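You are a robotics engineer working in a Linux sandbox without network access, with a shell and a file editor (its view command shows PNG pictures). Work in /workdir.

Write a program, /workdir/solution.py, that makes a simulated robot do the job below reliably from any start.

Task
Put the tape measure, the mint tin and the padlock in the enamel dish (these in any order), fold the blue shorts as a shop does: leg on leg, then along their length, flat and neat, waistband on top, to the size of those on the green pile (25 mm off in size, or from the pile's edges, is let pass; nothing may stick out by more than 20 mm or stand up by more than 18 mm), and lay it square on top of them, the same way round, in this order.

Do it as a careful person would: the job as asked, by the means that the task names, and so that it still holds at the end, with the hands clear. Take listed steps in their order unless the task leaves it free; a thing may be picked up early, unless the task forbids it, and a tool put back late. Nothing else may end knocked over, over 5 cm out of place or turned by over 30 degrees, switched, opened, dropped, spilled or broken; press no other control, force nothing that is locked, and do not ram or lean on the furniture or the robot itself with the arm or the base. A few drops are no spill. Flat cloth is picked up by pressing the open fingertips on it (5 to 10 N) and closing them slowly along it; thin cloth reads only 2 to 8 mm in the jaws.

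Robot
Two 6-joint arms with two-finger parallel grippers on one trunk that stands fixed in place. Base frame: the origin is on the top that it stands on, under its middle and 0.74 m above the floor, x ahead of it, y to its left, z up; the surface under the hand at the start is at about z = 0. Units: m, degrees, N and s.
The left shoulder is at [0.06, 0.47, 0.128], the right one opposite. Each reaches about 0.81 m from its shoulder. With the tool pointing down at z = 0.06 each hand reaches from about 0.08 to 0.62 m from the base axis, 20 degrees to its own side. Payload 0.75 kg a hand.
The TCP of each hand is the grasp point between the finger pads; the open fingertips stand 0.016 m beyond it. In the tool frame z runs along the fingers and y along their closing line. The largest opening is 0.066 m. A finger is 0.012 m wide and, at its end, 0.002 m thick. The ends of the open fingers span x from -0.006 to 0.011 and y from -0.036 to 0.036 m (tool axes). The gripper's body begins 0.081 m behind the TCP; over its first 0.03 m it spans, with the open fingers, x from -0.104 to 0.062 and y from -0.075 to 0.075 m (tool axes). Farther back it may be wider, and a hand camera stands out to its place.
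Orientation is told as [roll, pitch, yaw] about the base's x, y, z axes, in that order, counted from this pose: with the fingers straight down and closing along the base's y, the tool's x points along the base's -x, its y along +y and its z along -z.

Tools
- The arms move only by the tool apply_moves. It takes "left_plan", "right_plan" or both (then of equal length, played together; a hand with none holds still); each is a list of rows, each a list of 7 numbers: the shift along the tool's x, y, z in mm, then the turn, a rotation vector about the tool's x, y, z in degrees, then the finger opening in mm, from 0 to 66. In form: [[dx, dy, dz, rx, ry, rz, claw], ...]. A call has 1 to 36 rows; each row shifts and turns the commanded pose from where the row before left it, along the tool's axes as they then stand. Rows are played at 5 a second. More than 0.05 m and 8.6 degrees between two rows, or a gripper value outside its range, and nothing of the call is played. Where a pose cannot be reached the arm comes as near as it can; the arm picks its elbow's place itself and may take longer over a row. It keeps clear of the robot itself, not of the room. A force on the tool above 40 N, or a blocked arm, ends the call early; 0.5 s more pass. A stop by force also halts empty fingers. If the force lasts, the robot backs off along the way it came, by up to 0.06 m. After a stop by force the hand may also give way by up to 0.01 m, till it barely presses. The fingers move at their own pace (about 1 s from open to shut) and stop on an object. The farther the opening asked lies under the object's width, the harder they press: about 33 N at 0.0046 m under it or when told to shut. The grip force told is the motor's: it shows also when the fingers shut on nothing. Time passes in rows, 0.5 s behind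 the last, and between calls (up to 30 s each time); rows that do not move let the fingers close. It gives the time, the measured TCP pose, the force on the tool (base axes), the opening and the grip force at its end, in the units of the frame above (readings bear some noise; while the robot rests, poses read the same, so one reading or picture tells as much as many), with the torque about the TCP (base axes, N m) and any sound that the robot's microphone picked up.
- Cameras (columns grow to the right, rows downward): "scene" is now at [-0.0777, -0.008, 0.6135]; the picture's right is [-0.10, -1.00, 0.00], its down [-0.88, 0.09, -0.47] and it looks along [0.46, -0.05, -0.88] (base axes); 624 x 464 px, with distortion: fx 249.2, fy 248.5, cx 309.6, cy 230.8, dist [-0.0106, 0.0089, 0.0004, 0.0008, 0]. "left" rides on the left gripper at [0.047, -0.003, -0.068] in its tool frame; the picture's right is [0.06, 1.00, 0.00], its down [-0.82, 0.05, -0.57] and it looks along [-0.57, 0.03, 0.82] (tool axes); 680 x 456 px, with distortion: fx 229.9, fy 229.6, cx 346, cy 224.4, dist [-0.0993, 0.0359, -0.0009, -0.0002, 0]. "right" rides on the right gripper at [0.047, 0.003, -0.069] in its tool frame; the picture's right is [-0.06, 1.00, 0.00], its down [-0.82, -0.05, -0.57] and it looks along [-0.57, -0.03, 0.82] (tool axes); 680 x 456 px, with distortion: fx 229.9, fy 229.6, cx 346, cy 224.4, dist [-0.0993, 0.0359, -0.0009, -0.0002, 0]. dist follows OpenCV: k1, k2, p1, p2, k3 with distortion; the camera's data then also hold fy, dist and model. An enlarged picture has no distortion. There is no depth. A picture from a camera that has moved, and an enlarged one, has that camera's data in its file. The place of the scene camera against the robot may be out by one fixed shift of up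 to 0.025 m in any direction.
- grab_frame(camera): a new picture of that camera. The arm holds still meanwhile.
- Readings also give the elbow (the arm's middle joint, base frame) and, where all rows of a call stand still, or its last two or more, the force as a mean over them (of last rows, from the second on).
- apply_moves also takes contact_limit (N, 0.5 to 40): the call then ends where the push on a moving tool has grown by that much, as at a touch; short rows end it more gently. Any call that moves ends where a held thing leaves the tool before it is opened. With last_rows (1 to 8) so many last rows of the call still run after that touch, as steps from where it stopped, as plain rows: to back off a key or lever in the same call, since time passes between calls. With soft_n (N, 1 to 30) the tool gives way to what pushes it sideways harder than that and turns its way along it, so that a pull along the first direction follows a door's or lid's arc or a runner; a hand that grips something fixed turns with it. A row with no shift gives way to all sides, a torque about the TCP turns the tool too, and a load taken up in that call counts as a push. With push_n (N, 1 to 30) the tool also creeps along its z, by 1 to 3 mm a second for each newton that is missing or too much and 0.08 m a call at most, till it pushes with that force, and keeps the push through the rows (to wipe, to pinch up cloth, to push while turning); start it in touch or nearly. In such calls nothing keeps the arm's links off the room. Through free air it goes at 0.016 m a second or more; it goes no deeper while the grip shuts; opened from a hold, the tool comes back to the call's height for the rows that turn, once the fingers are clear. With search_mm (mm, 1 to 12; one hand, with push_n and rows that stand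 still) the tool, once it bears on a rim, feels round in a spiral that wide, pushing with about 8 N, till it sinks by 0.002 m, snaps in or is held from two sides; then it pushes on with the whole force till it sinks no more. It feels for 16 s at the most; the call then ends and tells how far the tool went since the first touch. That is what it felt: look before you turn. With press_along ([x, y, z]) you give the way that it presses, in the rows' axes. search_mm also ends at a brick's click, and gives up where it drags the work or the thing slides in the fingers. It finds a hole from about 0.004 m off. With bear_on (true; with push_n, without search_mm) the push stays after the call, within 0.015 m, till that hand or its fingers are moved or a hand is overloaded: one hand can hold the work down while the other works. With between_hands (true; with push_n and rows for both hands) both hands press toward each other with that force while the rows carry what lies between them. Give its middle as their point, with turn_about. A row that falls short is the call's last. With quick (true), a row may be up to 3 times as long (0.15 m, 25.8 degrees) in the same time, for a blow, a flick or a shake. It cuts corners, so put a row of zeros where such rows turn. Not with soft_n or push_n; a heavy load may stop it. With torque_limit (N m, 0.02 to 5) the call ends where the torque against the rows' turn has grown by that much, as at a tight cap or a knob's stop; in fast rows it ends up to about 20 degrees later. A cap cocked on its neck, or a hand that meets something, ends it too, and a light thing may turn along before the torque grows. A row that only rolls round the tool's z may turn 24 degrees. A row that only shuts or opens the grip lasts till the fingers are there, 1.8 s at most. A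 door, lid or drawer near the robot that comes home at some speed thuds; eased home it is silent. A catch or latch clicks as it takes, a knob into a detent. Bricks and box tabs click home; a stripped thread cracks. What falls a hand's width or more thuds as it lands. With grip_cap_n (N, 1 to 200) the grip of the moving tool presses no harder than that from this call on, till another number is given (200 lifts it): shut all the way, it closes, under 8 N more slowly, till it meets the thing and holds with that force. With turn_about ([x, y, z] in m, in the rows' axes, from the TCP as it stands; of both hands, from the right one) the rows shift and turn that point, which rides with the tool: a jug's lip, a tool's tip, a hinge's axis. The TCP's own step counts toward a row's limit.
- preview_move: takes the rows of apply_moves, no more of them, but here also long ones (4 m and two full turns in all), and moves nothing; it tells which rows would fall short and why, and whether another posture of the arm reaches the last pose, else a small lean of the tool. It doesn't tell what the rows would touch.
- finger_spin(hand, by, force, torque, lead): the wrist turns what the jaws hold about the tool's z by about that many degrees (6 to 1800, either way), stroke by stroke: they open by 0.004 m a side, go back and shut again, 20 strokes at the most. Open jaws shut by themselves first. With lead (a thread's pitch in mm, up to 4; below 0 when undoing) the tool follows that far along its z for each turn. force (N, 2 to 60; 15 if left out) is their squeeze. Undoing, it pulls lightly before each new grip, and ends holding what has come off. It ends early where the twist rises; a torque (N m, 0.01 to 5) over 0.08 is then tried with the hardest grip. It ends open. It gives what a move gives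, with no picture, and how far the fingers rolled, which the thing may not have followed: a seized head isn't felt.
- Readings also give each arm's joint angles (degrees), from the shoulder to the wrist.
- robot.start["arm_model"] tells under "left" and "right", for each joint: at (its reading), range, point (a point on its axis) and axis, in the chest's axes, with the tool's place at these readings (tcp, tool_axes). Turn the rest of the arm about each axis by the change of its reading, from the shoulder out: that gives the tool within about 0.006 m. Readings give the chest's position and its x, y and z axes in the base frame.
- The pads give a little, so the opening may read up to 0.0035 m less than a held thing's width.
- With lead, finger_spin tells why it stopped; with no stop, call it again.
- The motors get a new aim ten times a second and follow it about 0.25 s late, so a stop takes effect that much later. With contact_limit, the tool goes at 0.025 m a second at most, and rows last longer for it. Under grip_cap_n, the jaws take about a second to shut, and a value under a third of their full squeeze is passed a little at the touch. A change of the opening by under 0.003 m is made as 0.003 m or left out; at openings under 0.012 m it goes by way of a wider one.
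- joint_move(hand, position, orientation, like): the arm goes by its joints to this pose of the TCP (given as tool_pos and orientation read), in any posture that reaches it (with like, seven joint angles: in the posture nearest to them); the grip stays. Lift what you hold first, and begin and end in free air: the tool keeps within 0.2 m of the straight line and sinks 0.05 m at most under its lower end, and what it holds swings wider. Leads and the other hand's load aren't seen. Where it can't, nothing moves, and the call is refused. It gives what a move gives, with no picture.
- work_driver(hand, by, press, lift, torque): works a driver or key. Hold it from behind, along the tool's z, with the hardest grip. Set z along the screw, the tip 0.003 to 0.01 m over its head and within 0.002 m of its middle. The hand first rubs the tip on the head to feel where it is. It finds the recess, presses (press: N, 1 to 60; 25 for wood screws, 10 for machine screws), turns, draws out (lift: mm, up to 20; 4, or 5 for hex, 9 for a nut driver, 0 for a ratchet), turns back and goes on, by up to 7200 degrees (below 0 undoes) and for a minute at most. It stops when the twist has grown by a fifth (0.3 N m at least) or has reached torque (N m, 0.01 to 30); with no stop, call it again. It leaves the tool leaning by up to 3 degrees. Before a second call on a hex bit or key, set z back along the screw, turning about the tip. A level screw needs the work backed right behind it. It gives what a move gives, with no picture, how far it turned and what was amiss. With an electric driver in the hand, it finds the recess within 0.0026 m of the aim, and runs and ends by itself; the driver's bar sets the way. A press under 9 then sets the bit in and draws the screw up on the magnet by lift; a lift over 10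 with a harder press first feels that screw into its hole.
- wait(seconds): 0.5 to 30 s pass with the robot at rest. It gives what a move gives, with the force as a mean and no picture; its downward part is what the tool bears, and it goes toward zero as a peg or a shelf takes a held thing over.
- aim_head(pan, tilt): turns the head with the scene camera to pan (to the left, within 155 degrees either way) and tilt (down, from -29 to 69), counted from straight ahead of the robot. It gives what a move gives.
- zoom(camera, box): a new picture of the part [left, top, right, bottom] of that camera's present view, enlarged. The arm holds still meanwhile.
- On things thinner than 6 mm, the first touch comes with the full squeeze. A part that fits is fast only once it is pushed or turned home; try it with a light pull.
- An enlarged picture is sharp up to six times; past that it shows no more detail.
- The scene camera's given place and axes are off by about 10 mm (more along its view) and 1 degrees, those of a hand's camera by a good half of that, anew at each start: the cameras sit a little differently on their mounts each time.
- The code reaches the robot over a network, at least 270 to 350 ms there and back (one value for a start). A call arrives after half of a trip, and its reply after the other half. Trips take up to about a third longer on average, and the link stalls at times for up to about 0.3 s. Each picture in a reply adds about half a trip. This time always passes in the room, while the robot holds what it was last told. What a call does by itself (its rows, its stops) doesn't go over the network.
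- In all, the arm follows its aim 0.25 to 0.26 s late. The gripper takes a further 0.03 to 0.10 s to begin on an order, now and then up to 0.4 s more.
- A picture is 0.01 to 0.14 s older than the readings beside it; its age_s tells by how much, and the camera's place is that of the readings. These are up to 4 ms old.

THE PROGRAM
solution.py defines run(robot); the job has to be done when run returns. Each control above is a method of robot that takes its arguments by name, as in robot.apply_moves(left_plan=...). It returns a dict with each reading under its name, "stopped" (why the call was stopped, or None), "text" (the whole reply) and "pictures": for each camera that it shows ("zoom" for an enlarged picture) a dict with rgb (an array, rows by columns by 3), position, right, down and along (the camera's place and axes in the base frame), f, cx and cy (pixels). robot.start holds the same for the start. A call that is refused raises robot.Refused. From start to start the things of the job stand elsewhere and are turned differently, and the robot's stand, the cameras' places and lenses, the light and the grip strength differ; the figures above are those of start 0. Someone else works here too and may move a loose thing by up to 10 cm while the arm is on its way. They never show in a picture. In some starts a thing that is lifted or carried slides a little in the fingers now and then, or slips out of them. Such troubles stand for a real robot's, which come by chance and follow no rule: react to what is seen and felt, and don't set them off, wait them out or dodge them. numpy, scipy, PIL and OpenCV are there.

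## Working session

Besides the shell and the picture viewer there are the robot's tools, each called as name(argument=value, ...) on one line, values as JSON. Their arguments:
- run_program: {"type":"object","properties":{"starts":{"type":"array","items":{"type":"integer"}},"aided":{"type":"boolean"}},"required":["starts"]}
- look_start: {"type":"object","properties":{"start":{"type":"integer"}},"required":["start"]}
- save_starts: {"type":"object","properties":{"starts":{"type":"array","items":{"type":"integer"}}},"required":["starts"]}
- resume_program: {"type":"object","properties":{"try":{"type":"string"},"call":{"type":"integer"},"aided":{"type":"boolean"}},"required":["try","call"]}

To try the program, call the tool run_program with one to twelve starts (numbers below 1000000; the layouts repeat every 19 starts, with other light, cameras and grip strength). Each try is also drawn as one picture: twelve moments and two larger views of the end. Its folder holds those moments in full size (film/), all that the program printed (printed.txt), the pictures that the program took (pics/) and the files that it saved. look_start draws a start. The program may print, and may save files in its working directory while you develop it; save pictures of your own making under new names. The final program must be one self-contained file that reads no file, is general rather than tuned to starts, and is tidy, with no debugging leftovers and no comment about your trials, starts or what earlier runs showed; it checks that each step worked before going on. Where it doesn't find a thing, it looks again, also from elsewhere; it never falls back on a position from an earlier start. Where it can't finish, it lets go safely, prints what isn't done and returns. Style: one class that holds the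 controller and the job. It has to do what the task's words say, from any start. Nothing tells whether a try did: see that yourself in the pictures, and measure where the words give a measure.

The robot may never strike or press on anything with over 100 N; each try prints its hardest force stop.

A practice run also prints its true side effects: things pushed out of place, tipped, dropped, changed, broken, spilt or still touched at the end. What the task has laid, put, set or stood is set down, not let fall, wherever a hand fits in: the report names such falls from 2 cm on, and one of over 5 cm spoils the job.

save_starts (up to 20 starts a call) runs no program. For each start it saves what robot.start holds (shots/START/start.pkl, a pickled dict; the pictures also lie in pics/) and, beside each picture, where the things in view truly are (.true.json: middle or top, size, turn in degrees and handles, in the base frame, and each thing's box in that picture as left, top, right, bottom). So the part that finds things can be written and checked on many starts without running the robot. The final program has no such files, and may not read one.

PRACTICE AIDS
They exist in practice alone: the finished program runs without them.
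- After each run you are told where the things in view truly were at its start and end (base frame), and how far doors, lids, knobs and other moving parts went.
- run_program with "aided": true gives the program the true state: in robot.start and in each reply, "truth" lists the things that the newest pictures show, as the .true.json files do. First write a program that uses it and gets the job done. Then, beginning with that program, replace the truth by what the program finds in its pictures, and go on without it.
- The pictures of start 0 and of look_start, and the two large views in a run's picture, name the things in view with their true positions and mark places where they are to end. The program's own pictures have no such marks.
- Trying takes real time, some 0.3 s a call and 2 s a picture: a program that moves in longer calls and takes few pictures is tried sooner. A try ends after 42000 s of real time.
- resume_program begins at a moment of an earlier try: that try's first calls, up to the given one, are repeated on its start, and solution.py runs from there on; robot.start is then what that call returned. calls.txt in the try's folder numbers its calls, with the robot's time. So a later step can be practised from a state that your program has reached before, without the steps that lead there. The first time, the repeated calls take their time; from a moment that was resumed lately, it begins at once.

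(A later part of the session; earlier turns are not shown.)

```bash
cd /workdir && cat src/20_ctrl.py
```

```text
class Job:
    """The controller of both arms and the job that it does."""

    def __init__(self, robot):
        self.robot = robot
        self.reading = robot.start
        self.aim = {h: self.pose(h) for h in HANDS}
        self.claw = {h: 1000 * self.width(h) for h in HANDS}
        self.camera_error = np.zeros(6)
        self.overview = None
        self.far_edge = None
        self.dish = None
        self.filling = {}
        self.pile = None
        self.home = None
        self.last_hold = None
        self.laid = []

    # ---- Arms ----

    def pose(self, hand):
        turn = Rot.from_euler("xyz", self.reading[hand + "_orientation"], degrees=True)
        return np.array(self.reading[hand + "_tool_pos"]), turn.as_matrix() @ FINGERS_DOWN

    def width(self, hand):
        return self.reading[hand + "_grip_width"]

    @staticmethod
    def outward(hand, point):
        return bearing(np.asarray(point)[:2] - SHOULDER[hand][:2])

    def natural(self, hand, point, lean=0.0):
        out = self.outward(hand, point)
        return tool_axes(out, lean, out)

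    @staticmethod
    def joints(hand, point, axes):
        """Joint angles in radians, counted from the arm stretched straight up."""
        wrist = point - WRIST * axes[:, 2] - SHOULDER[hand]
        span = np.clip(np.linalg.norm(wrist), 0.05, UPPER_ARM + FOREARM - 1e-6)
        elbow = np.pi - np.arccos((UPPER_ARM ** 2 + FOREARM ** 2 - span ** 2) / (2 * UPPER_ARM * FOREARM))
        lift = np.arctan2(np.hypot(*wrist[:2]), wrist[2]) - np.arcsin(FOREARM * np.sin(elbow) / span)
        swing = np.arctan2(wrist[1], wrist[0])
        m = Rot.from_euler("ZY", [swing, lift + elbow]).as_matrix().T @ axes
        return np.array([swing, lift, elbow, np.arctan2(m[1, 2], m[0, 2]),
                         np.arccos(np.clip(m[2, 2], -1, 1)), np.arctan2(m[2, 1], -m[2, 0])])

    @staticmethod
    def slack(hand, point, axes):
        """How much farther the arm could stretch in this pose."""
        return UPPER_ARM + FOREARM - 0.010 - np.linalg.norm(point - WRIST * axes[:, 2] - SHOULDER[hand])

    @staticmethod
    def pitched(yaw, pitch, roll=0.0):
        return tool_axes(yaw, pitch, yaw) @ Rot.from_euler("x", roll, degrees=True).as_matrix()

    def lean_to_reach(self, hand, point, yaw, most_pitch):
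        """The least pitch about the closing line, and roll across it, that reach a point."""
        leans = sorted(((pitch, roll) for pitch in range(-most_pitch, most_pitch + 1, 4) for roll in range(-20, 21, 2)),
                       key=lambda lean: abs(lean[0]) + 6 * abs(lean[1]))
        return next((lean for lean in leans if self.slack(hand, point, self.pitched(yaw, *lean)) > 0), None)

    def play(self, paths, **options):
        """Send paths of (point, axes, claw) as rows; False if the robot stopped them."""
        for first in range(0, len(next(iter(paths.values()))), 36):
            plans = {}
            for hand, path in paths.items():
                plans[hand + "_plan"] = rows = []
                for point, axes, claw in path[first:first + 36]:
                    last, last_axes = self.aim[hand]
                    turn = Rot.from_matrix(last_axes.T @ axes).as_rotvec(degrees=True)
                    row = [*(1000 * (point - last) @ last_axes), *turn, np.clip(claw, 0, 66)]
                    rows.append([float(v) for v in row])
                    self.aim[hand], self.claw[hand] = (point, axes), claw
            self.reading = self.robot.apply_moves(**plans, **options)
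            if self.reading["stopped"] or "out of reach" in self.reading["text"]:
                for hand in paths:
                    self.aim[hand] = self.pose(hand)
                return False
        return True

    def move(self, *legs, **options):
        """Go through legs of {hand: (point, axes, claw)}, where None keeps a value.

        A leg may also give its "speed" and its least number of "rows".
        """
        hands = [h for h in HANDS if any(h in leg for leg in legs)]
        state = {h: (*self.aim[h], self.claw[h]) for h in hands}
        paths = {h: [] for h in hands}
        for leg in legs:
            goal = {h: [old if new is None else np.asarray(new, float)
                        for old, new in zip(state[h], leg.get(h, [None] * 3))] for h in hands}
            turn = {h: Rot.from_matrix(goal[h][1] @ state[h][1].T).as_rotvec() for h in hands}
            rows = leg.get("rows", 1)
            for h in hands:
                rows = max(rows, np.linalg.norm(goal[h][0] - state[h][0]) / (leg.get("speed", 0.2) * ROW_S),
                           np.degrees(np.linalg.norm(turn[h])) / 7)
            for t in np.linspace(0, 1, int(np.ceil(rows)) + 1)[1:]:
                for h in hands:
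                    point, axes, claw = state[h]
                    point, axes = point + t * (goal[h][0] - point), Rot.from_rotvec(t * turn[h]).as_matrix() @ axes
                    point = point + min(self.slack(h, point, axes), 0) * unit(point - WRIST * axes[:, 2] - SHOULDER[h])
                    paths[h].append((point, axes, claw + t * (goal[h][2] - claw)))
            state = goal
        return self.play(paths, **options)

    def step(self, hand, point=None, axes=None, claw=None, **leg):
        return self.move({hand: (point, axes, claw), **leg})

    def rest_pose(self, hand):
        point = np.array([0.22, 0.66, 0.24] if hand == "left" else [0.30, -0.52, 0.30])
        return point, tool_axes(-30 * SIDE[hand])

    def leaving(self, hands):
        """The legs in which the hands let go of any cloth and rise."""
        loosen = {h: (None, None, 36) for h in hands if self.claw[h] == 0}
        rise = {h: (at(self.aim[h][0], max(self.aim[h][0][2], 0.13)), None, None) for h in hands}
        return [loosen, rise] if loosen else [rise]

    def park(self, *hands):
        """Raise the hands and take them out of the scene camera's view of the table."""
        self.move(*self.leaving(hands))
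        for hand in hands:
            point, axes = self.rest_pose(hand)
            turn = Rot.from_matrix(axes @ FINGERS_DOWN).as_euler("xyz", degrees=True)
            try:
                self.reading = self.robot.joint_move(hand=hand, position=point.tolist(), orientation=turn.tolist(),
                                                     like=REST_POSTURE[hand])
                self.aim[hand] = self.pose(hand) if self.reading["stopped"] else (point, axes)
            except self.robot.Refused:
                self.step(hand, point, axes)

    # ---- Cameras ----

    def picture(self, raw, scene=True):
        """A picture with its camera model, corrected by the calibration."""
        error = self.camera_error if scene else np.zeros(6)
        axes = np.array([raw["right"], raw["down"], raw["along"]], float)
        return {"raw": raw, "position": raw["position"] + error[:3],
                "axes": Rot.from_rotvec(error[3:]).apply(axes),
                "focal": np.array([raw["f"], raw.get("fy", raw["f"])]),
                "centre": np.array([raw["cx"], raw["cy"]]), "dist": raw.get("dist", np.zeros(5))}

    def balanced(self, pic):
        """Add the picture's colours, scaled so that the table in it is white."""
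        rgb = cv2.GaussianBlur(pic["raw"]["rgb"].astype(np.float32), (0, 0), 0.8)
        sample = rgb[::3, ::3].reshape(-1, 3)
        least = sample.min(1)
        pale = (least > 0.7 * np.percentile(least, 97)) & (sample.max(1) < 250)
        pic["rgb"] = rgb / np.maximum(np.median(sample[pale] if pale.any() else sample, axis=0), 1)
        return pic

    def frame(self, camera):
        raw = self.robot.grab_frame(camera=camera)["pictures"][camera]
        return self.balanced(self.picture(raw, camera == "scene"))

    def look(self, centre, half_x, half_y):
        """An enlarged scene picture of the level rectangle around a point."""
        corners = [np.add(centre, (a * half_x, b * half_y, 0)) for a in (-1, 1) for b in (-1, 1)]
        pixels = project(self.overview, corners)
        size = np.array(self.overview["raw"]["rgb"].shape[1::-1])
        low = np.clip(pixels.min(0), 0, size - 40)
        high = np.clip(pixels.max(0), low + 40, size)
        reply = self.robot.zoom(camera="scene", box=[int(v) for v in (*low, *high)])
        return self.balanced(self.picture(reply["pictures"]["zoom"]))

    def sight_fingertip(self, hand):
        """The picture, place and pixel of the shut fingers' outermost corner, if it shows clearly."""
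        point, axes = self.pose(hand)
        pic = self.look(point, 0.10, 0.11)
        bright = pic["rgb"].max(2)
        dark = (bright < 1.5 * np.percentile(bright, 12)).astype(np.uint8)
        shapes = outlines(cv2.morphologyEx(dark, cv2.MORPH_OPEN, np.ones((3, 3))))
        if not shapes:
            return None
        corners = np.array([point + axes @ (x, y, TIP) for x in (-0.006, 0.006) for y in (-0.002, 0.002)])
        pixels = project(pic, corners)
        along = unit(pixels.mean(0) - project(pic, point)[0])
        scale = pic["focal"][0] / np.linalg.norm(point - pic["position"])
        edge = shapes[0][np.linalg.norm(shapes[0] - pixels.mean(0), axis=1) < 0.06 * scale]
        if not len(edge):
            return None
        reach = edge @ along
        pixel = edge[reach > reach.max() - 0.0007 * scale].mean(0)
        ring = pixel + 0.010 * scale * np.array([heading(a) for a in range(0, 360, 6)])
        around = ndimage.map_coordinates(bright, ring.T[::-1], order=1, mode="nearest")
        if not 0.08 < np.mean(around < 1.8 * np.percentile(bright, 12)) < 0.36:
            return None
        return pic["raw"], corners[np.argmax(pixels @ along)], pixel

    def calibrate(self):
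        """Find where the scene camera truly is, from the fingertips at known places."""
        self.reading = self.robot.aim_head(pan=5, tilt=52)
        self.overview = self.frame("scene")
        spots = [(0.45, 0.16, 0.125, 0), (0.50, 0.42, 0.09, 0), (0.33, 0.36, 0.11, 0), (0.12, 0.17, 0.125, 38),
                 (0.40, 0.25, 0.15, 0), (0.42, 0.48, 0.12, 0), (0.14, 0.24, 0.14, 30)]
        sightings = []

        def misses(error):
            self.camera_error = error
            seen = [on_plane(self.picture(raw), pixel, p[2])[0] - p[:2] for raw, p, pixel in sightings]
            return np.r_[np.ravel(seen) / 0.003, error / 0.015]

        for count, (x, y, z, lean) in enumerate(spots, 1):
            places = {h: np.array([x, y * SIDE[h], z]) for h in HANDS}
            self.move({h: (p, self.natural(h, p, lean), 0) for h, p in places.items()})
            sightings += filter(None, [self.sight_fingertip(h) for h in HANDS])
            if count >= 4:
                fit = least_squares(misses, np.zeros(6), loss="soft_l1")
                agreeing = np.sum(np.linalg.norm(misses(fit.x)[:-6].reshape(-1, 2), axis=1) < 2.5)
                if agreeing >= 7:
                    break
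        if agreeing < 4:
            raise Unfinished("the scene camera could not be calibrated")
        self.park(*HANDS)
        self.overview = self.frame("scene")
        self.far_edge = self.find_far_edge()

    def find_far_edge(self):
        xs, ys = np.arange(0.45, 0.85, 0.002), np.arange(-0.45, 0.6, 0.02)
        pixels = project(self.overview, [(x, y, 0) for x in xs for y in ys])
        pale = ndimage.map_coordinates(self.overview["rgb"].min(2), pixels.T[::-1], order=1, mode="nearest")
        profile = np.percentile(pale.reshape(len(xs), -1), 70, axis=1)
        return xs[np.argmin(np.gradient(ndimage.gaussian_filter1d(profile, 2)))]
```

```bash
cd /workdir && cat src/30_things.py src/90_run.py
```

```text
    # ---- The small things ----

    @staticmethod
    def fit_box(pic, outline, size, radius, floor=0.0):
        """Middle, turn and misfit of the lying rounded box whose silhouette has this outline."""
        angles = np.arange(0, 360, 7.5)
        ways = heading(angles).T
        reach = np.minimum(*[(on_plane(pic, outline, floor + z) @ ways.T).max(0)
                             for z in (0.002, size[2] - 0.001)])
        fits = []
        for yaw in range(0, 180, 2):
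            model = np.abs(heading(angles - yaw)).T @ (np.array(size[:2]) / 2 - radius) + radius
            middle = 2 * (reach - model) @ ways / len(ways)
            rest = reach - model - ways @ middle
            fits.append((np.hypot(rest.std(), 0.5 * rest.mean()), yaw, middle))
        misfit, yaw, middle = min(fits, key=lambda fit: fit[0])
        return middle, yaw, misfit

    @staticmethod
    def shackle_turn(pic, middle, yaw):
        """The padlock's turn, such that its shackle points a quarter turn further on."""
        patch = [(a, b) for a in np.linspace(-0.012, 0.012, 13) for b in np.linspace(0.026, 0.042, 9)]
        colour = pic["rgb"].max(2) - pic["rgb"].min(2)
        detail = ndimage.gaussian_gradient_magnitude(pic["rgb"][..., 1], 1.0)
        detail[ndimage.maximum_filter(colour, 7) > 0.25] = 0

        def steel(turn):
            pixels = project(pic, [at(p, 0.008) for p in middle + turned(patch, turn)])
            return np.median(ndimage.map_coordinates(detail, pixels.T[::-1], order=1))

        return max((yaw + quarter for quarter in range(0, 360, 90)), key=steel)

    @staticmethod
    def inset(points, dish):
        """How far inside the dish's rim these points lie."""
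        return (np.array(DISH_SIZE[:2]) / 2 - np.abs(turned(points - dish[0], -dish[1]))).min(-1)

    def boxes(self, pic, name, dish):
        """Matches for a thing outside the dish, the best first."""
        colour, size, radius = LOOKS[name]
        mask = colour_mask(pic["rgb"], colour)
        fits = []
        for outline in outlines(mask)[:30]:
            middle, yaw, misfit = self.fit_box(pic, outline, size, radius)
            inside = cv2.fillPoly(np.zeros_like(mask), [cv2.convexHull(outline)], 1) > 0
            labelled = mask[inside].mean() < 0.84
            if (0 < middle[0] < self.far_edge and abs(middle[1]) < 0.6 and misfit < 0.2 * size[0]
                    and (colour != "yellow" or labelled == (name == "tape measure"))
                    and (dish is None or self.inset(middle, dish) < 0.014)):
                fits.append((middle, yaw, misfit / size[0]))
        return sorted(fits, key=lambda fit: fit[2])

    def locate(self, name, dish=None):
        """Search the table for a thing and measure its middle and turn in a close picture."""
        for attempt, (side, tolerance) in enumerate([(-0.28, 0.06), (-0.28, 0.2), (0.2, 0.2)]):
            if attempt == 1:
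                self.step("right", (0.20, -0.58, 0.36))
            for rough, _, _ in self.boxes(self.look((0.38, side, 0), 0.30, 0.32), name, dish)[:2]:
                pic = self.look(at(rough, 0), 0.12, 0.12)
                for middle, yaw, misfit in self.boxes(pic, name, dish)[:1]:
                    if misfit < tolerance:
                        return middle, self.shackle_turn(pic, middle, yaw) if name == "padlock" else yaw
        for point in [(0.50, -0.35, 0.18), (0.50, -0.15, 0.18), (0.32, -0.18, 0.18), (0.34, -0.47, 0.18)]:
            self.step("right", point, self.natural("right", point, 5))
            pic = self.frame("right")
            for middle, yaw, _ in self.boxes(pic, name, dish)[:1]:
                return middle, self.shackle_turn(pic, middle, yaw) if name == "padlock" else yaw
        raise Unfinished(f"the {name} was not found")

    def inspect_dish(self, last_yaw):
        """The dish's middle and turn, and the area that each colour covers in it."""
        middle, yaw = self.locate("dish")
        dish = middle, last_yaw + wrap(yaw - last_yaw, 180)
        pic = self.look(at(middle, 0), 0.12, 0.12)
        covered = {}
        for colour in ("yellow", "mint"):
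            shapes = [on_plane(pic, outline, 0.015) for outline in outlines(colour_mask(pic["rgb"], colour))]
            covered[colour] = sum(area(s) for s in shapes if self.inset(s.mean(0), dish) > 0.014)
        return dish, covered

    def still_below(self, name, middle):
        """Whether the right hand's camera sees the thing where it was measured."""
        pic = self.frame("right")
        colour, size, radius = LOOKS[name]
        places = [self.fit_box(pic, outline, size, radius)[0]
                  for outline in outlines(colour_mask(pic["rgb"], colour))[:3]]
        return any(np.linalg.norm(place - middle) < 0.025 for place in places)

    def centre_over(self, hand, point):
        """Take out the sideways error that the joints' friction leaves; gives the shift."""
        shift = at(point - self.pose(hand)[0], 0)
        self.step(hand, self.aim[hand][0] + shift)
        return at(self.aim[hand][0] - point, 0)

    def plan_grip(self, name, middle, yaw, dish, slot, slot_yaw):
        """The tool's axes for taking a thing and for setting it down."""
        out, slot_out = self.outward("right", middle), self.outward("right", slot)
        choices = []
        for extra in range(0, 360, 90 if name == "tape measure" else 180):
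            take = out + wrap(yaw + 90 + extra - out)
            lean = self.lean_to_reach("right", at(middle, 0.055), take, 20)
            if lean is None:
                continue
            fingers = middle + np.outer([-0.036, 0.036], heading(take + 90))
            cost = 1e4 * max(0, 0.012 + self.inset(fingers, dish).max()) + 10 * abs(lean[1])
            for flip in [extra] if name == "padlock" else [0, 180]:
                put = slot_out + wrap(slot_yaw + 90 + flip - slot_out)
                choices.append((cost + max(abs(take - out), abs(put - slot_out)), take, put, *lean))
        if not choices:
            raise Unfinished(f"the {name} is out of reach")
        return min(choices)[1:]

    def carry_to_dish(self, name, middle, yaw, dish):
        """One try at moving a thing to its place in the dish."""
        hand = "right"
        along, across, slot_yaw = SLOTS[name]
        slot = dish[0] + turned((along, across), dish[1])
        take, put, pitch, roll = self.plan_grip(name, middle, yaw, dish, slot, dish[1] + slot_yaw)
        opening = min(66, 1000 * LOOKS[name][1][0] + 22)
        grip = TIP + 0.003 + opening / 2000 * abs(np.sin(np.radians(roll)))
        high = grip + 0.040
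        out = self.outward(hand, middle)
        nearer = -heading(out) * np.clip(0.05 - self.slack(hand, at(middle, 0.055), self.pitched(take, pitch, roll)), 0, 1)
        self.move({hand: (at(middle + 1.5 * nearer, 0.14), self.pitched((out + take) / 2, 0), opening)},
                  {hand: (at(middle + 0.5 * nearer, 0.10), self.pitched(take, pitch, roll), None)},
                  {hand: (at(middle, 0.055), None, None)})
        shift = self.centre_over(hand, at(middle, 0))
        if not self.still_below(name, middle):
            return
        if not self.step(hand, at(middle, grip) + shift, speed=0.06) or self.pose(hand)[0][2] > grip + 0.011:
            return
        self.step(hand, claw=0, rows=4)
        if self.width(hand) < 0.012:
            self.step(hand, claw=opening)
            return
        carried = self.move({hand: (at(middle + 0.1 * nearer, high + 0.012), None, None), "speed": 0.1},
                            {hand: (at((middle + slot) / 2, high + 0.004), self.pitched((take + put) / 2, pitch), None)},
                            {hand: (at(slot, high), self.pitched(put, pitch), None), "speed": 0.12})
        if carried:
            shift = self.centre_over(hand, at(slot, 0))
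            if self.width(hand) > 0.012:
                self.step(hand, at(slot, grip + DISH_FLOOR - 0.001) + shift, speed=0.06)
        self.step(hand, claw=1000 * self.width(hand) + 8, rows=2)

    def fill_dish(self):
        """Move each thing, again if need be, until it shows in the dish."""
        dish, covered = self.inspect_dish(0)
        for name in SLOTS:
            colour, size, _ = LOOKS[name]
            enough = covered[colour] + 0.6 * size[0] * size[1]
            for _ in range(6):
                self.carry_to_dish(name, *self.locate(name, dish), dish)
                self.park("right")
                dish, covered = self.inspect_dish(dish[1])
                if covered[colour] > enough:
                    break
            else:
                raise Unfinished(f"the {name} could not be put in the dish")
        self.dish, self.filling = dish, covered

    def check_dish(self):
        covered = self.inspect_dish(self.dish[1])[1]
        if any(covered[colour] < 0.75 * full for colour, full in self.filling.items()):
            raise Unfinished("one of the things has left the dish")


def run(robot):
    Job(robot).run()
```

```bash
cd /workdir && sed -n 1,300p src/40_cloth.py
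```

```text
    # ---- Handling cloth ----

    def holds(self, hand, least=ONE_LAYER):
        return self.claw[hand] == 0 and self.width(hand) > least

    def tip(self, hand):
        point, axes = self.aim[hand]
        return point + TIP * axes[:, 2]

    def felt_tip(self, hand):
        point, axes = self.pose(hand)
        return point + TIP * axes[:, 2]

    def floor(self, point):
        """The height of what the cloth lies on at a point."""
        return PILE_TOP if depth_in(placed(FOLDED, self.pile), point) > -0.008 else 0.0

    def can_pinch(self, hand, point):
        """Whether a point is within reach, on the table and clear of the dish and the robot."""
        return (distance(point, SHOULDER[hand][:2]) < 0.74 and 0.05 < point[0] < self.far_edge - 0.02
                and min(distance(point, SHOULDER[h][:2]) for h in HANDS) > 0.15
                and distance(point, 0) > 0.11 and self.inset(point, self.dish) < -0.03)

    def bend(self, hand, point, axes):
        """How far the wrist is bent downward, in radians."""
        twist, bend = self.joints(hand, point, axes)[3:5]
        return bend * np.cos(twist)

    def strain(self, hand, point, axes):
        """Zero if the arm reaches a pose with its wrist neither straight enough to flip nor at its stop."""
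        swing, _, _, twist, bend, _ = self.joints(hand, point, axes)
        sidelong = abs(wrap(np.degrees(swing) - self.outward(hand, point))) / 60
        return max(0, 40 * (0.002 - self.slack(hand, point, axes)), 0.3 - bend * np.cos(twist), bend - 2.05, sidelong - 1)

    def reaching(self, hand, tip, axes, lean=0):
        """The pose with the fingertips at a point, leaned outward from these axes as nearly as wanted."""
        out = self.outward(hand, tip)
        tip = tip - max(distance(tip[:2], SHOULDER[hand][:2]) - FARTHEST, 0) * at(heading(out), 0)
        turns = [tool_axes(0, a, out) @ FINGERS_DOWN @ axes for a in sorted(range(0, 126, 3), key=lambda a: abs(a - lean))]
        poses = [(tip - TIP * turn[:, 2], turn) for turn in turns]
        return min(poses, key=lambda pose: (self.bend(hand, *pose) < 0.13, self.strain(hand, *pose)))

    def level_pinch(self, hand, tip, yaw, pitch=0, roll=0):
        """The pose nearest to this yaw and pitch that puts both fingertips down about a point."""
        out = self.outward(hand, tip)
        for turn in out + np.linspace(1, 0, 16) * np.clip(wrap(yaw - out), -135, 135):
            for slant in sorted(range(0, 49, 3), key=lambda a: abs(a - pitch)):
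                axes = self.pitched(turn, slant, roll * (1 - slant / 48))
                if not self.strain(hand, tip - TIP * axes[:, 2], axes):
                    return tip - TIP * axes[:, 2], axes
        return self.reaching(hand, tip, tool_axes(out), 48)

    def yaw(self, hand):
        """The turn of a hand about the vertical, apart from its lean."""
        quaternion = Rot.from_matrix(self.aim[hand][1] @ FINGERS_DOWN).as_quat()
        return wrap(2 * bearing(quaternion[[3, 2]]))

    @staticmethod
    def lean_apart(tips):
        """The lean that keeps the grippers' bodies clear of each other."""
        return min(220 * (0.32 - distance(*tips)), 39) if len(tips) == 2 else 0

    def holding_at(self, stop):
        """The leg that takes the hands to {hand: (fingertip point, yaw)}."""
        lean = self.lean_apart([tip for tip, _ in stop.values()])
        return {h: (*self.reaching(h, np.array(tip), tool_axes(yaw), lean), None) for h, (tip, yaw) in stop.items()}

    def carry(self, *legs, speed=0.22, **options):
        """Move with the cloth in hand, and make sure that it still is."""
        arrived = self.move(*[leg | {"speed": speed} for leg in legs], **options)
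        if not all(self.holds(h) for h in HANDS if h in legs[0]):
            raise Setback("the cloth slipped")
        if not arrived:
            raise Setback(self.reading["stopped"] or "an arm fell short")

    def follow_push(self, hand, way):
        """Bring the aim up to date after the hand has crept along a direction."""
        point = self.pose(hand)[0]
        lead = self.aim[hand][0] - point
        self.aim[hand] = (point + np.clip(lead + (0.004 - lead @ way) * way, -0.011, 0.011), self.aim[hand][1])

    def edge_grip(self, hand, point, deep, opening, yaw=None):
        """A grip with one finger on each side of an edge; deep is the bearing into the cloth."""
        near = self.outward(hand, point) if yaw is None else yaw
        yaw = near + wrap(deep + 90 - near, 180)
        return Grip(point + (opening / 2000 - 0.010) * heading(deep), yaw, opening, np.sign(wrap(deep - yaw)))

    def pinch(self, grips, thickness=0.004, pitch=0):
        """Press the open fingertips on the cloth at {hand: grip} and shut them."""
        poses = {}
        for hand, (point, yaw, _, side, _) in grips.items():
            tip = at(point - 0.002 * heading(self.outward(hand, point)), self.floor(point) + thickness)
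            poses[hand] = self.level_pinch(hand, tip, yaw, pitch, -7 * side)
        above = {h: (point + 0.05 * UP - 0.034 * axes[:, 2], axes, grips[h].opening) for h, (point, axes) in poses.items()}
        down = {h: (point, None, None) for h, (point, _) in poses.items()}
        if not self.move(*self.leaving(grips), above | {"speed": 0.24}, down | {"speed": 0.14}):
            raise Setback("the way to the cloth was blocked")
        press = unit(sum(-UP @ axes for _, axes in poses.values()))
        together = all(-UP @ axes @ press > 0.96 for _, axes in poses.values())
        for hands in [list(grips)] if together else [[h] for h in grips]:
            press = unit(sum(-UP @ poses[h][1] for h in hands))
            shut = {h: (poses[h][0] + CLOSING_SHIFT * grips[h].side * at(poses[h][1][:, 1], 0), None, 0) for h in hands}
            if self.move({h: (None, None, None) for h in hands} | {"rows": 2},
                         shut | {"rows": 3 if grips[hands[0]].side else 1}, push_n=7, press_along=press.tolist()):
                for hand in hands:
                    self.follow_push(hand, poses[hand][1] @ press)
            else:
                self.move({h: (None, None, 0) for h in hands})

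    def take(self, grips, edge, **how):
        """Pinch the cloth; a hand that comes up empty tries again, farther inside the outline."""
        steps = 0.008 * heading(np.arange(0, 360, 15)).T
        for _ in range(3):
            self.pinch(grips, **how)
            grips = {h: grip._replace(point=max(grip.point + steps, key=lambda p: depth_in(edge, p)),
                                      opening=min(grip.opening + 6, 66))
                     for h, grip in grips.items() if not self.holds(h, grip.least)}
            if not grips:
                return
        raise Setback("the fingers came up empty")

    def settle(self, tips, speed=0.08):
        """Take the fingertips to {hand: point}, aiming off by as much as they trail now."""
        goals = {h: tip + self.aim[h][0] - self.pose(h)[0] for h, tip in tips.items()}
        self.move({h: (*self.reaching(h, goal, self.aim[h][1]), None) for h, goal in goals.items()} | {"speed": speed})

    def release(self, tips, ways):
        """Set the cloth down at {hand: point} and stroke its edge out along {hand: bearing}."""
        self.settle(tips)
        self.move({h: (None, None, 16) for h in tips})
        self.settle({h: tip + at(0.048 * heading(ways[h]), 0) for h, tip in tips.items()})

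    def let_go(self):
        """Lay whatever cloth is still held up across the middle of the table and clear the hands away."""
        holding = [h for h in HANDS if self.holds(h) and self.tip(h)[2] > 0.15][:1]
        self.park(*[h for h in HANDS if h not in holding])
        for hand in holding:
            route = [(0.36, -0.06, 0.62), (0.35, 0.06, 0.34), (0.30, 0.17, 0.05)]
            self.move(*[self.holding_at({hand: ((x, SPREAD_LANE + y * SIDE[hand], z), -70 * SIDE[hand])})
                        for x, y, z in route])
            self.park(hand)

    # ---- Seeing cloth ----

    def edge_in(self, pic, whole=False):
        """The outline of the largest blue patch, or of all, taken to lie on the table and over the pile."""
        edges, pile = [], placed(FOLDED, self.pile)
        mask = cv2.fillPoly(colour_mask(pic["rgb"], "blue"), [np.int32(project(pic, POST))], 0)
        for shape in outlines(mask)[:3 if whole else 1]:
            points = on_plane(pic, shape, 0.005)
            for z in np.linspace(0, PILE_TOP, 7)[1:]:
                raised = on_plane(pic, shape, z + 0.005)
                borne = np.array([depth_in(pile, p) > 1.3 * (z - PILE_TOP) - 0.015 for p in raised])
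                points[borne] = raised[borne]
            if area(shape) > 400:
                edges.append(resampled(ndimage.gaussian_filter1d(points, 1.2, axis=0, mode="wrap")))
        return np.vstack(edges) if edges else None

    def survey(self, whole=False):
        """The outline of the blue shorts."""
        for _ in range(2):
            edge = self.edge_in(self.frame("scene"), whole)
            if edge is not None:
                low, high = edge.min(0) - 0.04, edge.max(0) + 0.04
                middle = (low + high) / 2
                edge = self.edge_in(self.look(at(middle, self.floor(middle)), *(high - low) / 2), whole)
            if edge is not None:
                return edge
            self.let_go()
        raise Unfinished("the blue shorts were not found")

    def find_pile(self):
        """Find the pile, bare or with the shorts on it; while they hide its shape, it keeps its last place."""
        for look in (lambda: self.look((0.37, 0.44, 0), 0.25, 0.39), lambda: self.frame("scene")):
            pic = look()
            olive, blue = (colour_mask(pic["rgb"], colour) for colour in ("olive", "blue"))
            for mask, top in [(olive, PILE_TOP - 0.008)] + [(olive | blue, PILE_TOP + 0.016)] * bool(self.pile):
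                shapes = outlines(cv2.morphologyEx(mask, cv2.MORPH_CLOSE, np.ones((7, 7))))
                if shapes and 0.8 < area(on_plane(pic, shapes[0], top)) / area(FOLDED) < 1.4:
                    place = self.fit_pile(pic, shapes[0], top)
                    if mask is olive or mismatch(place, self.pile, (0.08, 0.08, 25)) < 1:
                        self.pile = place
                        return
        if self.pile is None:
            raise Unfinished("the green pile was not found")

    @staticmethod
    def fit_pile(pic, shape, top):
        """The place of the pile, from the far and near rims of its silhouette."""
        ways = heading(np.arange(0, 360, 10))
        reach = np.minimum(*[(on_plane(pic, shape, z) @ ways).max(0) for z in (0, top)])
        (origin, yaw), _ = fit_shape(resampled(on_plane(pic, shape, top / 2)), FOLDED)
        fit = least_squares(lambda p: (placed(FOLDED, (p[:2], p[2])) @ ways).max(0) - reach, [*origin, yaw],
                            loss="soft_l1", f_scale=0.003, x_scale=[0.01, 0.01, 3])
        return fit.x[:2], fit.x[2]

    @staticmethod
    def stitching(pic, edge, deep):
        """How clearly the waistband's two rows of stitches run beside each point of an edge."""
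        shade = np.log(cv2.GaussianBlur(pic["raw"]["rgb"].astype(np.float32).mean(2), (0, 0), 0.9) + 5)
        strip = np.array([[(a, b) for b in np.arange(-0.021, 0.022, 0.0015)] for a in np.arange(0, 0.070, 0.001)])
        best = np.zeros(len(edge))
        for turn in (-14, -7, 0, 7, 14):
            across = turned(deep, turn)
            grid = edge[:, None, None] + np.einsum("abk,nkj->nabj", strip, np.stack([across, turned(across, 90)], 1))
            pixels = project(pic, np.insert(grid, 2, 0.005, axis=3))
            tone = ndimage.map_coordinates(shade, pixels.T[::-1], order=1, mode="nearest").reshape(grid.shape[:3])
            tone = ndimage.uniform_filter1d(tone, 5, axis=2)
            before, after = np.roll(tone, 3, 1), np.roll(tone, -3, 1)
            groove = np.clip(np.minimum(before, after) - tone, -0.01, 0.04)
            groove[ndimage.maximum_filter1d(abs(before - after), 7, axis=1) > 0.22] = -0.01
            line = ndimage.maximum_filter1d(groove, 3, axis=1).mean(2)
            line -= np.maximum(np.median(line[:, 8:64], axis=1), 0)[:, None]
            second = ndimage.maximum_filter1d(line, 13, axis=1)
            best = np.maximum(best, np.minimum(line[:, 9:26], second[:, 39:56]).max(1))
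        return best

    def stitching_along(self, edge):
        """Look closely for stitches along all of an edge."""
        score, deep, unseen = np.zeros(len(edge)), inward(edge, 5), np.ones(len(edge), bool)
        while unseen.sum() > 12:
            rest = edge[unseen]
            first = rest[np.argmax(rest[:, 1])]
            part = unseen & (abs(edge - first) < (0.26, 0.26)).all(1)
            covered = np.vstack([edge[part], edge[part] + 0.06 * deep[part]])
            low, high = covered.min(0) - 0.02, covered.max(0) + 0.02
            score[part] = self.stitching(self.look(at((low + high) / 2, 0), *(high - low) / 2), edge[part], deep[part])
            unseen &= ~part
        return score

    def find_waistband(self, edge):
        """The two ends of the straight stretch of the outline along which the waistband runs."""
        size = len(edge)
        total = np.cumsum(np.tile(np.minimum(self.stitching_along(edge), 0.016) - 0.007, 2))
        merit, first, count = max((total[i + n] - total[i], i, n) for i in range(size) for n in range(10, 100))
        if merit < 0.15:
            return None
        edge = np.roll(edge, size // 2 - first - count // 2, 0)
        seed = edge[size // 2 - count // 2:][:count]
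        own = within(edge, (seed.mean(0), bearing(seed[count // 2:].mean(0) - seed[:count // 2].mean(0))))
        stretches = ndimage.label(abs(own[:, 1]) < 0.04)[0]
        straight = stretches == stretches[size // 2]
        return [edge[straight][np.argmax(own[straight] @ (end, -1))] for end in (-1, 1)]

    def face_up(self, edge, place):
        """Whether the spread shorts show their front, whose waistband lies short of the back's."""
        own = within(edge, place)
        middle = edge[(own[:, 0] < 0.1) & (abs(own[:, 1]) < 0.09)]
        deep = np.tile(heading(place[1]), (len(middle), 1))
        pic = self.look(at(placed((0.08, 0), place), 0), 0.16, 0.22)
        return len(middle) == 0 or any(np.median(self.stitching(pic, middle + short * deep, deep)) > 0.013
                                       for short in np.arange(0.014, 0.05, 0.008))

    # ---- Spreading ----

    def abreast(self, x, z, span, lane=SPREAD_LANE):
        return self.holding_at({h: ((x, lane + SIDE[h] * span / 2, z), -90 * SIDE[h]) for h in HANDS})

    def span(self):
        return distance(*map(self.tip, HANDS))

    def stretch(self, *legs):
        """Carry the cloth while the hands creep apart until it is taut."""
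        turns = [(h, leg[h][1]) for leg in legs for h in HANDS]
        apart = unit(sum(SIDE[h] * axes[1] for h, axes in turns))
        self.carry(*legs, push_n=TENSION, press_along=apart.tolist())
        for hand in HANDS:
            self.follow_push(hand, self.aim[hand][1] @ apart)

    def hang(self):
        """Raise both hands and part them until the cloth is taut; gives how far it hangs down."""
        x, z = 0.40, 0.52
        rise = {h: (at(self.tip(h), 0.14), self.yaw(h)) for h in HANDS}
        self.carry(self.holding_at(rise), self.abreast(x, z, self.span()))
        for gain in (0.055, 0.10, 0.14, 0.14):
            before = self.span()
            gain = min(gain, WIDEST - before)
            if gain > 0.03:
                self.stretch(self.abreast(x, z, before) | {"rows": gain / (CREEP * TENSION * ROW_S)})
            if self.span() < before + 0.75 * gain:
                break
        pic, drops = self.frame("scene"), np.arange(0, LENGTH - 0.012, 0.005)
        across = SPREAD_LANE + np.linspace(-0.4, 0.4, 21) * self.span()
        pixels = project(pic, [(x, y, z - drop) for y in across for drop in drops])
        blue = ndimage.map_coordinates(colour_mask(pic["rgb"], "blue"), pixels.T[::-1], order=0)
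        return drops[blue.reshape(len(across), -1).any(0)].max(initial=0.2)

    def lay_out(self, drop):
        """Sweep the hanging cloth onto the table, drawing it toward the robot."""
        span, near = self.span(), np.clip(0.54 - drop, NEAR, 0.18)
        far = min(0.61, near + drop + 0.16)
        route = [(far, drop + 0.03), (far - 0.05, drop - 0.01), (far - 0.13, drop - 0.04), (near + 0.09, 0.10)]
        self.carry(*[self.abreast(x, z, span) for x, z in route], self.abreast(near, 0.015, min(span, 0.52)))

    def lay_across(self):
        """Lay the shorts with the waist to the right, so that the hands take it the other way round next."""
        route = [((0.46, 0.26), 0.50, 45), ((0.45, 0.25), 0.42, 40), ((0.39, 0.10), 0.22, 10),
                 ((0.345, -0.07), 0.04, ACROSS + 90)]
        half = self.span() / 2
        self.carry(*[self.holding_at({"left": (at(middle + half * heading(line), z), -135),
```

```bash
cd /workdir && sed -n 300,580p src/40_cloth.py
```

```text
        self.carry(*[self.holding_at({"left": (at(middle + half * heading(line), z), -135),
                                      "right": (at(middle - half * heading(line), z), line)}) for middle, z, line in route])

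    def lay_flat(self):
        """Lower the shorts by the waist behind the table and draw them over its edge, which opens the legs."""
        span, lane, edge = self.span(), FOLDING_LANE, self.far_edge
        self.carry(self.abreast(0.68, 0.50, span - 0.02, 0), self.abreast(edge + 0.10, 0.30, span - 0.02, 0),
                   self.abreast(edge + 0.06, 0.07, span - 0.01, lane))
        route = [(edge - 0.05, 0.04), (edge - 0.16, 0.10), (0.32, 0.18)]
        self.stretch(*[self.abreast(x, z, span, lane) for x, z in route])
        span, near = self.span(), WAIST_AT + 0.03
        self.carry(self.abreast(near + 0.08, 0.11, span, lane), self.abreast(near, 0.025, span - 0.012, lane))
        self.release({h: at(self.tip(h), 0.008) for h in HANDS}, {h: 165 * SIDE[h] for h in HANDS})

    def share_out(self, points):
        """Two points as a grip for each hand, facing each other; None if the hands cannot take them."""
        for left, right in sorted([points, points[::-1]], key=lambda pair: pair[1][1]):
            if self.can_pinch("left", left) and self.can_pinch("right", right) and unit(left - right)[1] > -0.3:
                return {"left": Grip(left, bearing(right - left)), "right": Grip(right, bearing(left - right))}
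        return None

    def end_grips(self, ends):
        """Grips across both ends of a run of the outline, or as near to them as the hands reach."""
        along, length = bearing(ends[1] - ends[0]), distance(*ends)
        for first, last in sorted(product(np.arange(0.02, 0.2, 0.03), repeat=2), key=sum):
            grips = self.share_out(placed([(first, 0), (length - last, 0)], (ends[0], along)))
            if grips and length - first - last > 0.11:
                return {h: self.edge_grip(h, grip.point, along + 90, 46, grip.yaw) for h, grip in grips.items()}
        return None

    def times_held(self, point):
        """In how many rounds in a row the cloth that lies at a point has been held."""
        return max([times for spot, times in self.laid if distance(point, spot) < 0.12], default=0)

    def wide_grips(self, edge, band):
        """Grips far apart: on the legs if the waistband shows, else across the table or aslant."""
        deep = inward(edge, 8)[::3]
        spots = edge[::3]
        inside = spots + deep * (0.03 + 0.016 * np.maximum(-deep[:, :1], 0))
        apart = distance(spots[:, None], spots)
        if band:
            bonus = distance(spots[:, None], np.linspace(*band)).min(1)
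            merit = apart + 1.2 * (bonus[:, None] + bonus)
        elif self.last_hold:
            merit = apart + 4 * spots[:, :1]
        else:
            merit = (spots @ heading(75))[:, None] + spots @ heading(-75)
        stale = np.array([max(self.times_held(p) - 1, 0) for p in inside])
        merit -= 0.15 * (stale[:, None] + stale)
        reached = np.array([any(self.can_pinch(h, p) for h in HANDS) and depth_in(edge, p) > 0.018 for p in inside])
        pairs = np.argwhere(reached[:, None] & reached & (apart > 0.17))
        return next(filter(None, (self.share_out(inside[pair]) for pair in sorted(pairs, key=lambda p: -merit[p[0], p[1]]))), None)

    def fetch(self, edge):
        """Bring cloth that only one hand reaches back to the middle of the table."""
        spots = [(h, p) for h in HANDS for p in edge + 0.04 * inward(edge, 8) if self.can_pinch(h, p)]
        if not spots:
            raise Unfinished("the blue shorts are out of reach")
        hand, point = min(spots, key=lambda spot: distance(spot[1], (0.33, 0.1 * SIDE[spot[0]])))
        self.take({hand: Grip(point, self.outward(hand, point))}, edge, thickness=0.012)
        self.carry(self.holding_at({hand: (at(point, 0.3), self.yaw(hand))}))
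        self.let_go()

    def spread(self, edge, place, misfit):
        """One round of taking a better hold, letting the shorts hang out and laying them down.

        A hold by both legs leaves the waistband flat at the far side, and a hold by its ends lays all flat.
        """
        nearly_flat, across = area(edge) > 0.78 * area(FLAT) and misfit < 0.11, self.last_hold == "across"
        face_down = nearly_flat and not across and not self.face_up(edge, place)
        if nearly_flat or across or self.last_hold == "waist":
            band = [edge[np.argmax(edge @ heading((ACROSS if across else 180) + turn))] for turn in (-31, 31)]
        else:
            band = area(edge) > 0.27 * area(FLAT) and self.find_waistband(edge)
        grips = (nearly_flat or across or band and (band[1] - band[0])[1] > 0.26) and self.end_grips(band)
        hold = "waist" if grips else "legs" if band else "any"
        grips, self.last_hold = grips or self.wide_grips(edge, band), None
        if not grips:
            return self.fetch(edge)
        times, self.laid = {h: 1 + self.times_held(grips[h].point) for h in HANDS}, []
        self.take(grips, edge, pitch=self.lean_apart([grip.point for grip in grips.values()]),
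                  thickness=0.004 if hold == "waist" else 0.010)
        drop = self.hang()
        if not (hold == "waist" and 0.27 < self.span() < 0.41 and drop > 0.42):
            self.lay_out(drop)
            self.laid = [(self.tip(h)[:2], times[h]) for h in HANDS]
        elif face_down:
            self.lay_across()
            hold = "across"
        else:
            self.lay_flat()
        self.park(*HANDS)
        self.last_hold = hold

    # ---- Folding and stacking ----

    @staticmethod
    def sides_at(edge, place, along):
        """How far to the right and to the left the cloth reaches, this far from the waist."""
        own = within(edge, place)
        across = own[abs(own[:, 0] - along) < 0.008, 1]
        if not len(across):
            raise Setback("the shorts do not lie as expected")
        return across.min(), across.max()

    def side_points(self, edge, place, along):
        """The points of the right and the left edge, this far from the waist."""
        return placed([(along, across) for across in self.sides_at(edge, place, along)], place)

    def seam_ends(self, edge, yaw, side):
        """Where the hands take one side of the shorts: at the waistband, and a little above the hem."""
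        waist, hem = (edge[np.argmax(edge @ heading(yaw + side * way))] for way in (150, 50))
        own = within(edge, (hem, yaw))
        above = abs(own[:, 0] + ABOVE_HEM) < 0.008
        if not above.any():
            raise Setback("the shorts do not lie as expected")
        return {"left": waist + 0.014 * heading(yaw), "right": edge[above][np.argmax(side * own[above, 1])]}

    def fold_legs(self, edge, place):
        """Lift the right half, draw the shorts to the right by it, and lay it over onto the left half."""
        ends = self.seam_ends(edge, place[1], -1)
        self.take({h: self.edge_grip(h, ends[h], place[1] + 90, 36, 0) for h in HANDS}, edge)
        held = {h: within(self.felt_tip(h)[:2], place) for h in HANDS}
        aside = np.array([WAIST_AT, self.side_lane()]), -12

        def leg(tips, lean=0):
            return {h: (*self.reaching(h, tips[h], tool_axes(0), lean * (h == "left")), None) for h in HANDS}

        def raised(spot, out, up):
            return leg({h: at(placed((along, 0), spot) + (0, out * across), -up * across)
                        for h, (along, across) in held.items()})

        def short_of(back, up):
            return leg({h: goals[h] + held[h][1] * np.array([0, back, -up]) for h in HANDS}, 40)

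        self.carry(raised(place, 0.9, 0.4), raised(place, 0.6, 0.95), raised(aside, 0.38, 1.0), speed=0.16)
        edge = self.survey(whole=True)
        goals = self.seam_ends(edge[edge[:, 0] < self.far_edge + 0.04], 0, 1)
        if any(distance(goals[h], aside[0] + turned(held[h] * (1, -1), -3)) > 0.12 for h in HANDS):
            raise Setback("the left half does not lie as expected")
        goals = {h: at(goals[h] - (0, 0.008), 0.014) for h in HANDS}
        self.carry(short_of(0.9, 0.7), short_of(0.3, 0.25), short_of(0.04, 0.08), speed=0.16)
        self.release(goals, {"left": 95, "right": 85})
        self.park(*HANDS)

    def push_pile(self, push):
        """Slide the pile with both fingertips against the side of its lowest pair."""
        def behind(part, gap, z):
            place = pushed(self.pile, push, part)
            axes = self.pitched(place[1] + push.square + 180, -22)
            tip = at(placed(push.spot - gap * heading(push.square), place), z)
            return {"left": (tip - TIP * axes[:, 2], axes, 66), "speed": 0.1}

        if self.move(behind(0, 0.035, 0.12) | {"speed": 0.24}, behind(0, 0.025, 0.008)):
            parts = np.linspace(0, 1, 2 + int(push.length / 0.06))
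            self.move(*[behind(part, 0, 0.012) for part in parts], behind(1, 0.035, 0.03))
            self.pile = pushed(self.pile, push)
        self.park("left")

    def trespass(self, place):
        """How far the pile would reach over the table's edges, onto the left arm's foot or into the shorts' lane."""
        x, y = placed(FOLDED, place).T
        return np.max([0 * x, x - self.far_edge, y - 0.77, np.minimum(0.18 - x, y - 0.35), 0.145 - y])

    def plan_push(self, goal, tolerance):
        """The first of the one or two pushes that bring the pile nearest to a place."""
        pushes = [Push(spot, square, skew, length) for first, last, square in PILE_SIDES
                  for spot, skew, length in product(np.linspace(first, last, 9), (-6, 0, 6), np.arange(0.015, 0.32, 0.012))]
        after, before = [pushed(self.pile, push) for push in pushes], [pushed(goal, push, -1) for push in pushes]
        reached = np.array([centred(place) for place in after]) / tolerance
        direct = distance(reached, centred(goal) / tolerance)
        gap, second = cKDTree([centred(place) / tolerance for place in before]).query(reached)
        risk = np.array([6 * push.length ** 2 for push in pushes])
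        cost = risk + np.minimum(direct, gap + 0.5 + risk[second])
        return pushes[np.argmin(cost + [100 * self.trespass(place) for place in after])]

    def slide_pile(self, goal, tolerance):
        """Push the pile until it lies near enough to a place."""
        for pushes in range(12):
            self.find_pile()
            if mismatch(self.pile, goal, tolerance) < min(1.1 + 0.15 * pushes, 1.7):
                return
            self.push_pile(self.plan_push(goal, tolerance))
        raise Unfinished("the pile could not be slid to its place")

    def side_lane(self):
        """How far to the right the shorts can lie beside the dish."""
        ys = np.arange(-0.19, 0, 0.005)
        return next(y for y in ys if max(self.inset((x, y), self.dish) for x in np.arange(0.1, 0.6, 0.01)) < -0.05)

    def fold_across(self, edge, place):
        """Lift the shorts by the line of the second fold, so that they hang doubled, and lay them on the pile."""
        waist, hip = (self.side_points(edge, place, along)[0] for along in (0.04, 0.23))
        place = waist, bearing(hip - waist)
        own = within(edge, place)
        place = placed((np.median(own[(own[:, 0] < 0.03) & (abs(own[:, 1] - 0.09) < 0.06), 0]), 0), place), place[1]
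        right, left = (self.side_points(edge, place, FOLD_AT + side * FOLD_SKEW)[i] for i, side in enumerate((-1, 1)))
        opening = np.clip(FOLD_OPENING + 1000 * (distance(left, right) - 0.278), FOLD_OPENING, 66)
        self.take({"left": self.edge_grip("left", left, place[1] - 90, opening, 0)._replace(least=BOTH_LEGS),
                   "right": self.edge_grip("right", right, place[1] + 90, 40, 0)}, edge, thickness=0.005)
        grips = {h: within(self.felt_tip(h)[:2], place) for h in HANDS}

        def over(spot, along, z):
            sag = {h: max(self.aim[h][0][2] - self.pose(h)[0][2] - 0.004, 0) for h in HANDS}
            return {h: (*self.reaching(h, at(placed((along + SIDE[h] * FOLD_SKEW, grips[h][1]), spot), z + sag[h]),
                                       tool_axes(spot[1], FOLD_LEAN[h], spot[1] - 90 * SIDE[h])), None) for h in HANDS}

        self.carry(over(place, FOLD_AT - 0.01, 0.15), over(place, FOLD_AT - 0.08, 0.33), speed=0.18)
        for route in LANDING:
            self.carry(*[over(self.pile, along, PILE_TOP + z) for along, z in route], speed=0.15)
        self.release({h: at(placed((FOLD_AT + 0.005 + SIDE[h] * FOLD_SKEW, grips[h][1]), self.pile), PILE_TOP + 0.020) for h in HANDS},
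                     {h: self.pile[1] + 90 * SIDE[h] for h in HANDS})
        self.park(*HANDS)

    def overhang(self):
        """How far the shorts reach beyond the pile's near, right, far and left edge."""
        pic = self.look(at(placed(PILE_MIDDLE, self.pile), PILE_TOP), 0.23, 0.25)
        shapes = outlines(colour_mask(pic["rgb"], "blue"))
        if not shapes:
            raise Setback("the shorts are not on the pile")
        low, high = (within(on_plane(pic, shapes[0], PILE_TOP + z), self.pile) for z in (0.006, 0.016))
        return np.r_[-low.min(0), high.max(0) - FOLDED.max(0)]

    def advance(self):
        """Look at the shorts and do the next thing that they need; True once they lie neatly on the pile."""
        if self.last_hold == "side":
            self.last_hold = None
            if fit_shape(self.survey(), LEG_ON_LEG)[1] > 0.045:
                raise Setback("the legs do not lie on each other")
            self.slide_pile((PILE_AT_HAND[0] + (np.clip(centred(self.home)[0] - 0.365, 0, 0.035), 0), PILE_AT_HAND[1]),
                            (0.04, 0.014, 9))
            edge = self.survey()
            self.fold_across(edge, fit_shape(edge, LEG_ON_LEG)[0])
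            over = self.overhang()
            return over.max() < 0.018 and abs(np.r_[over, over[:2] + over[2:]]).max() < 0.022
        self.find_pile()
        if placed(FOLDED, self.pile)[:, 1].min() < PILE_ASIDE[0][1] - 0.045:
            self.push_pile(self.plan_push(PILE_ASIDE, (0.08, 0.02, 12)))
        edge = self.survey()
        place, misfit = fit_shape(edge, FLAT)
        if misfit < 0.035 and self.face_up(edge, place):
            self.last_hold = None
            self.fold_legs(edge, place)
            self.last_hold = "side"
        else:
            self.spread(edge, place, misfit)
        return False

    def stack_shorts(self):
        self.find_pile()
        self.home = self.pile
        try:
            for _ in range(36):
                try:
                    if self.advance():
                        return
                except Setback as setback:
                    print(f"Looking at the shorts again: {setback}.")
                    self.let_go()
            raise Unfinished("the shorts did not come out neat")
        finally:
            self.let_go()
            self.slide_pile(self.home, (0.024, 0.024, 13))

    def run(self):
        steps = {"the things put in the dish": self.fill_dish, "the shorts folded and on the pile": self.stack_shorts,
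                 "the last look at the dish": self.check_dish}
        try:
            self.calibrate()
            for name, step in list(steps.items()):
                step()
                del steps[name]
        except (Unfinished, self.robot.Refused) as problem:
            self.let_go()
            print(f"Not done: {', '.join(steps)} ({problem}).")
```

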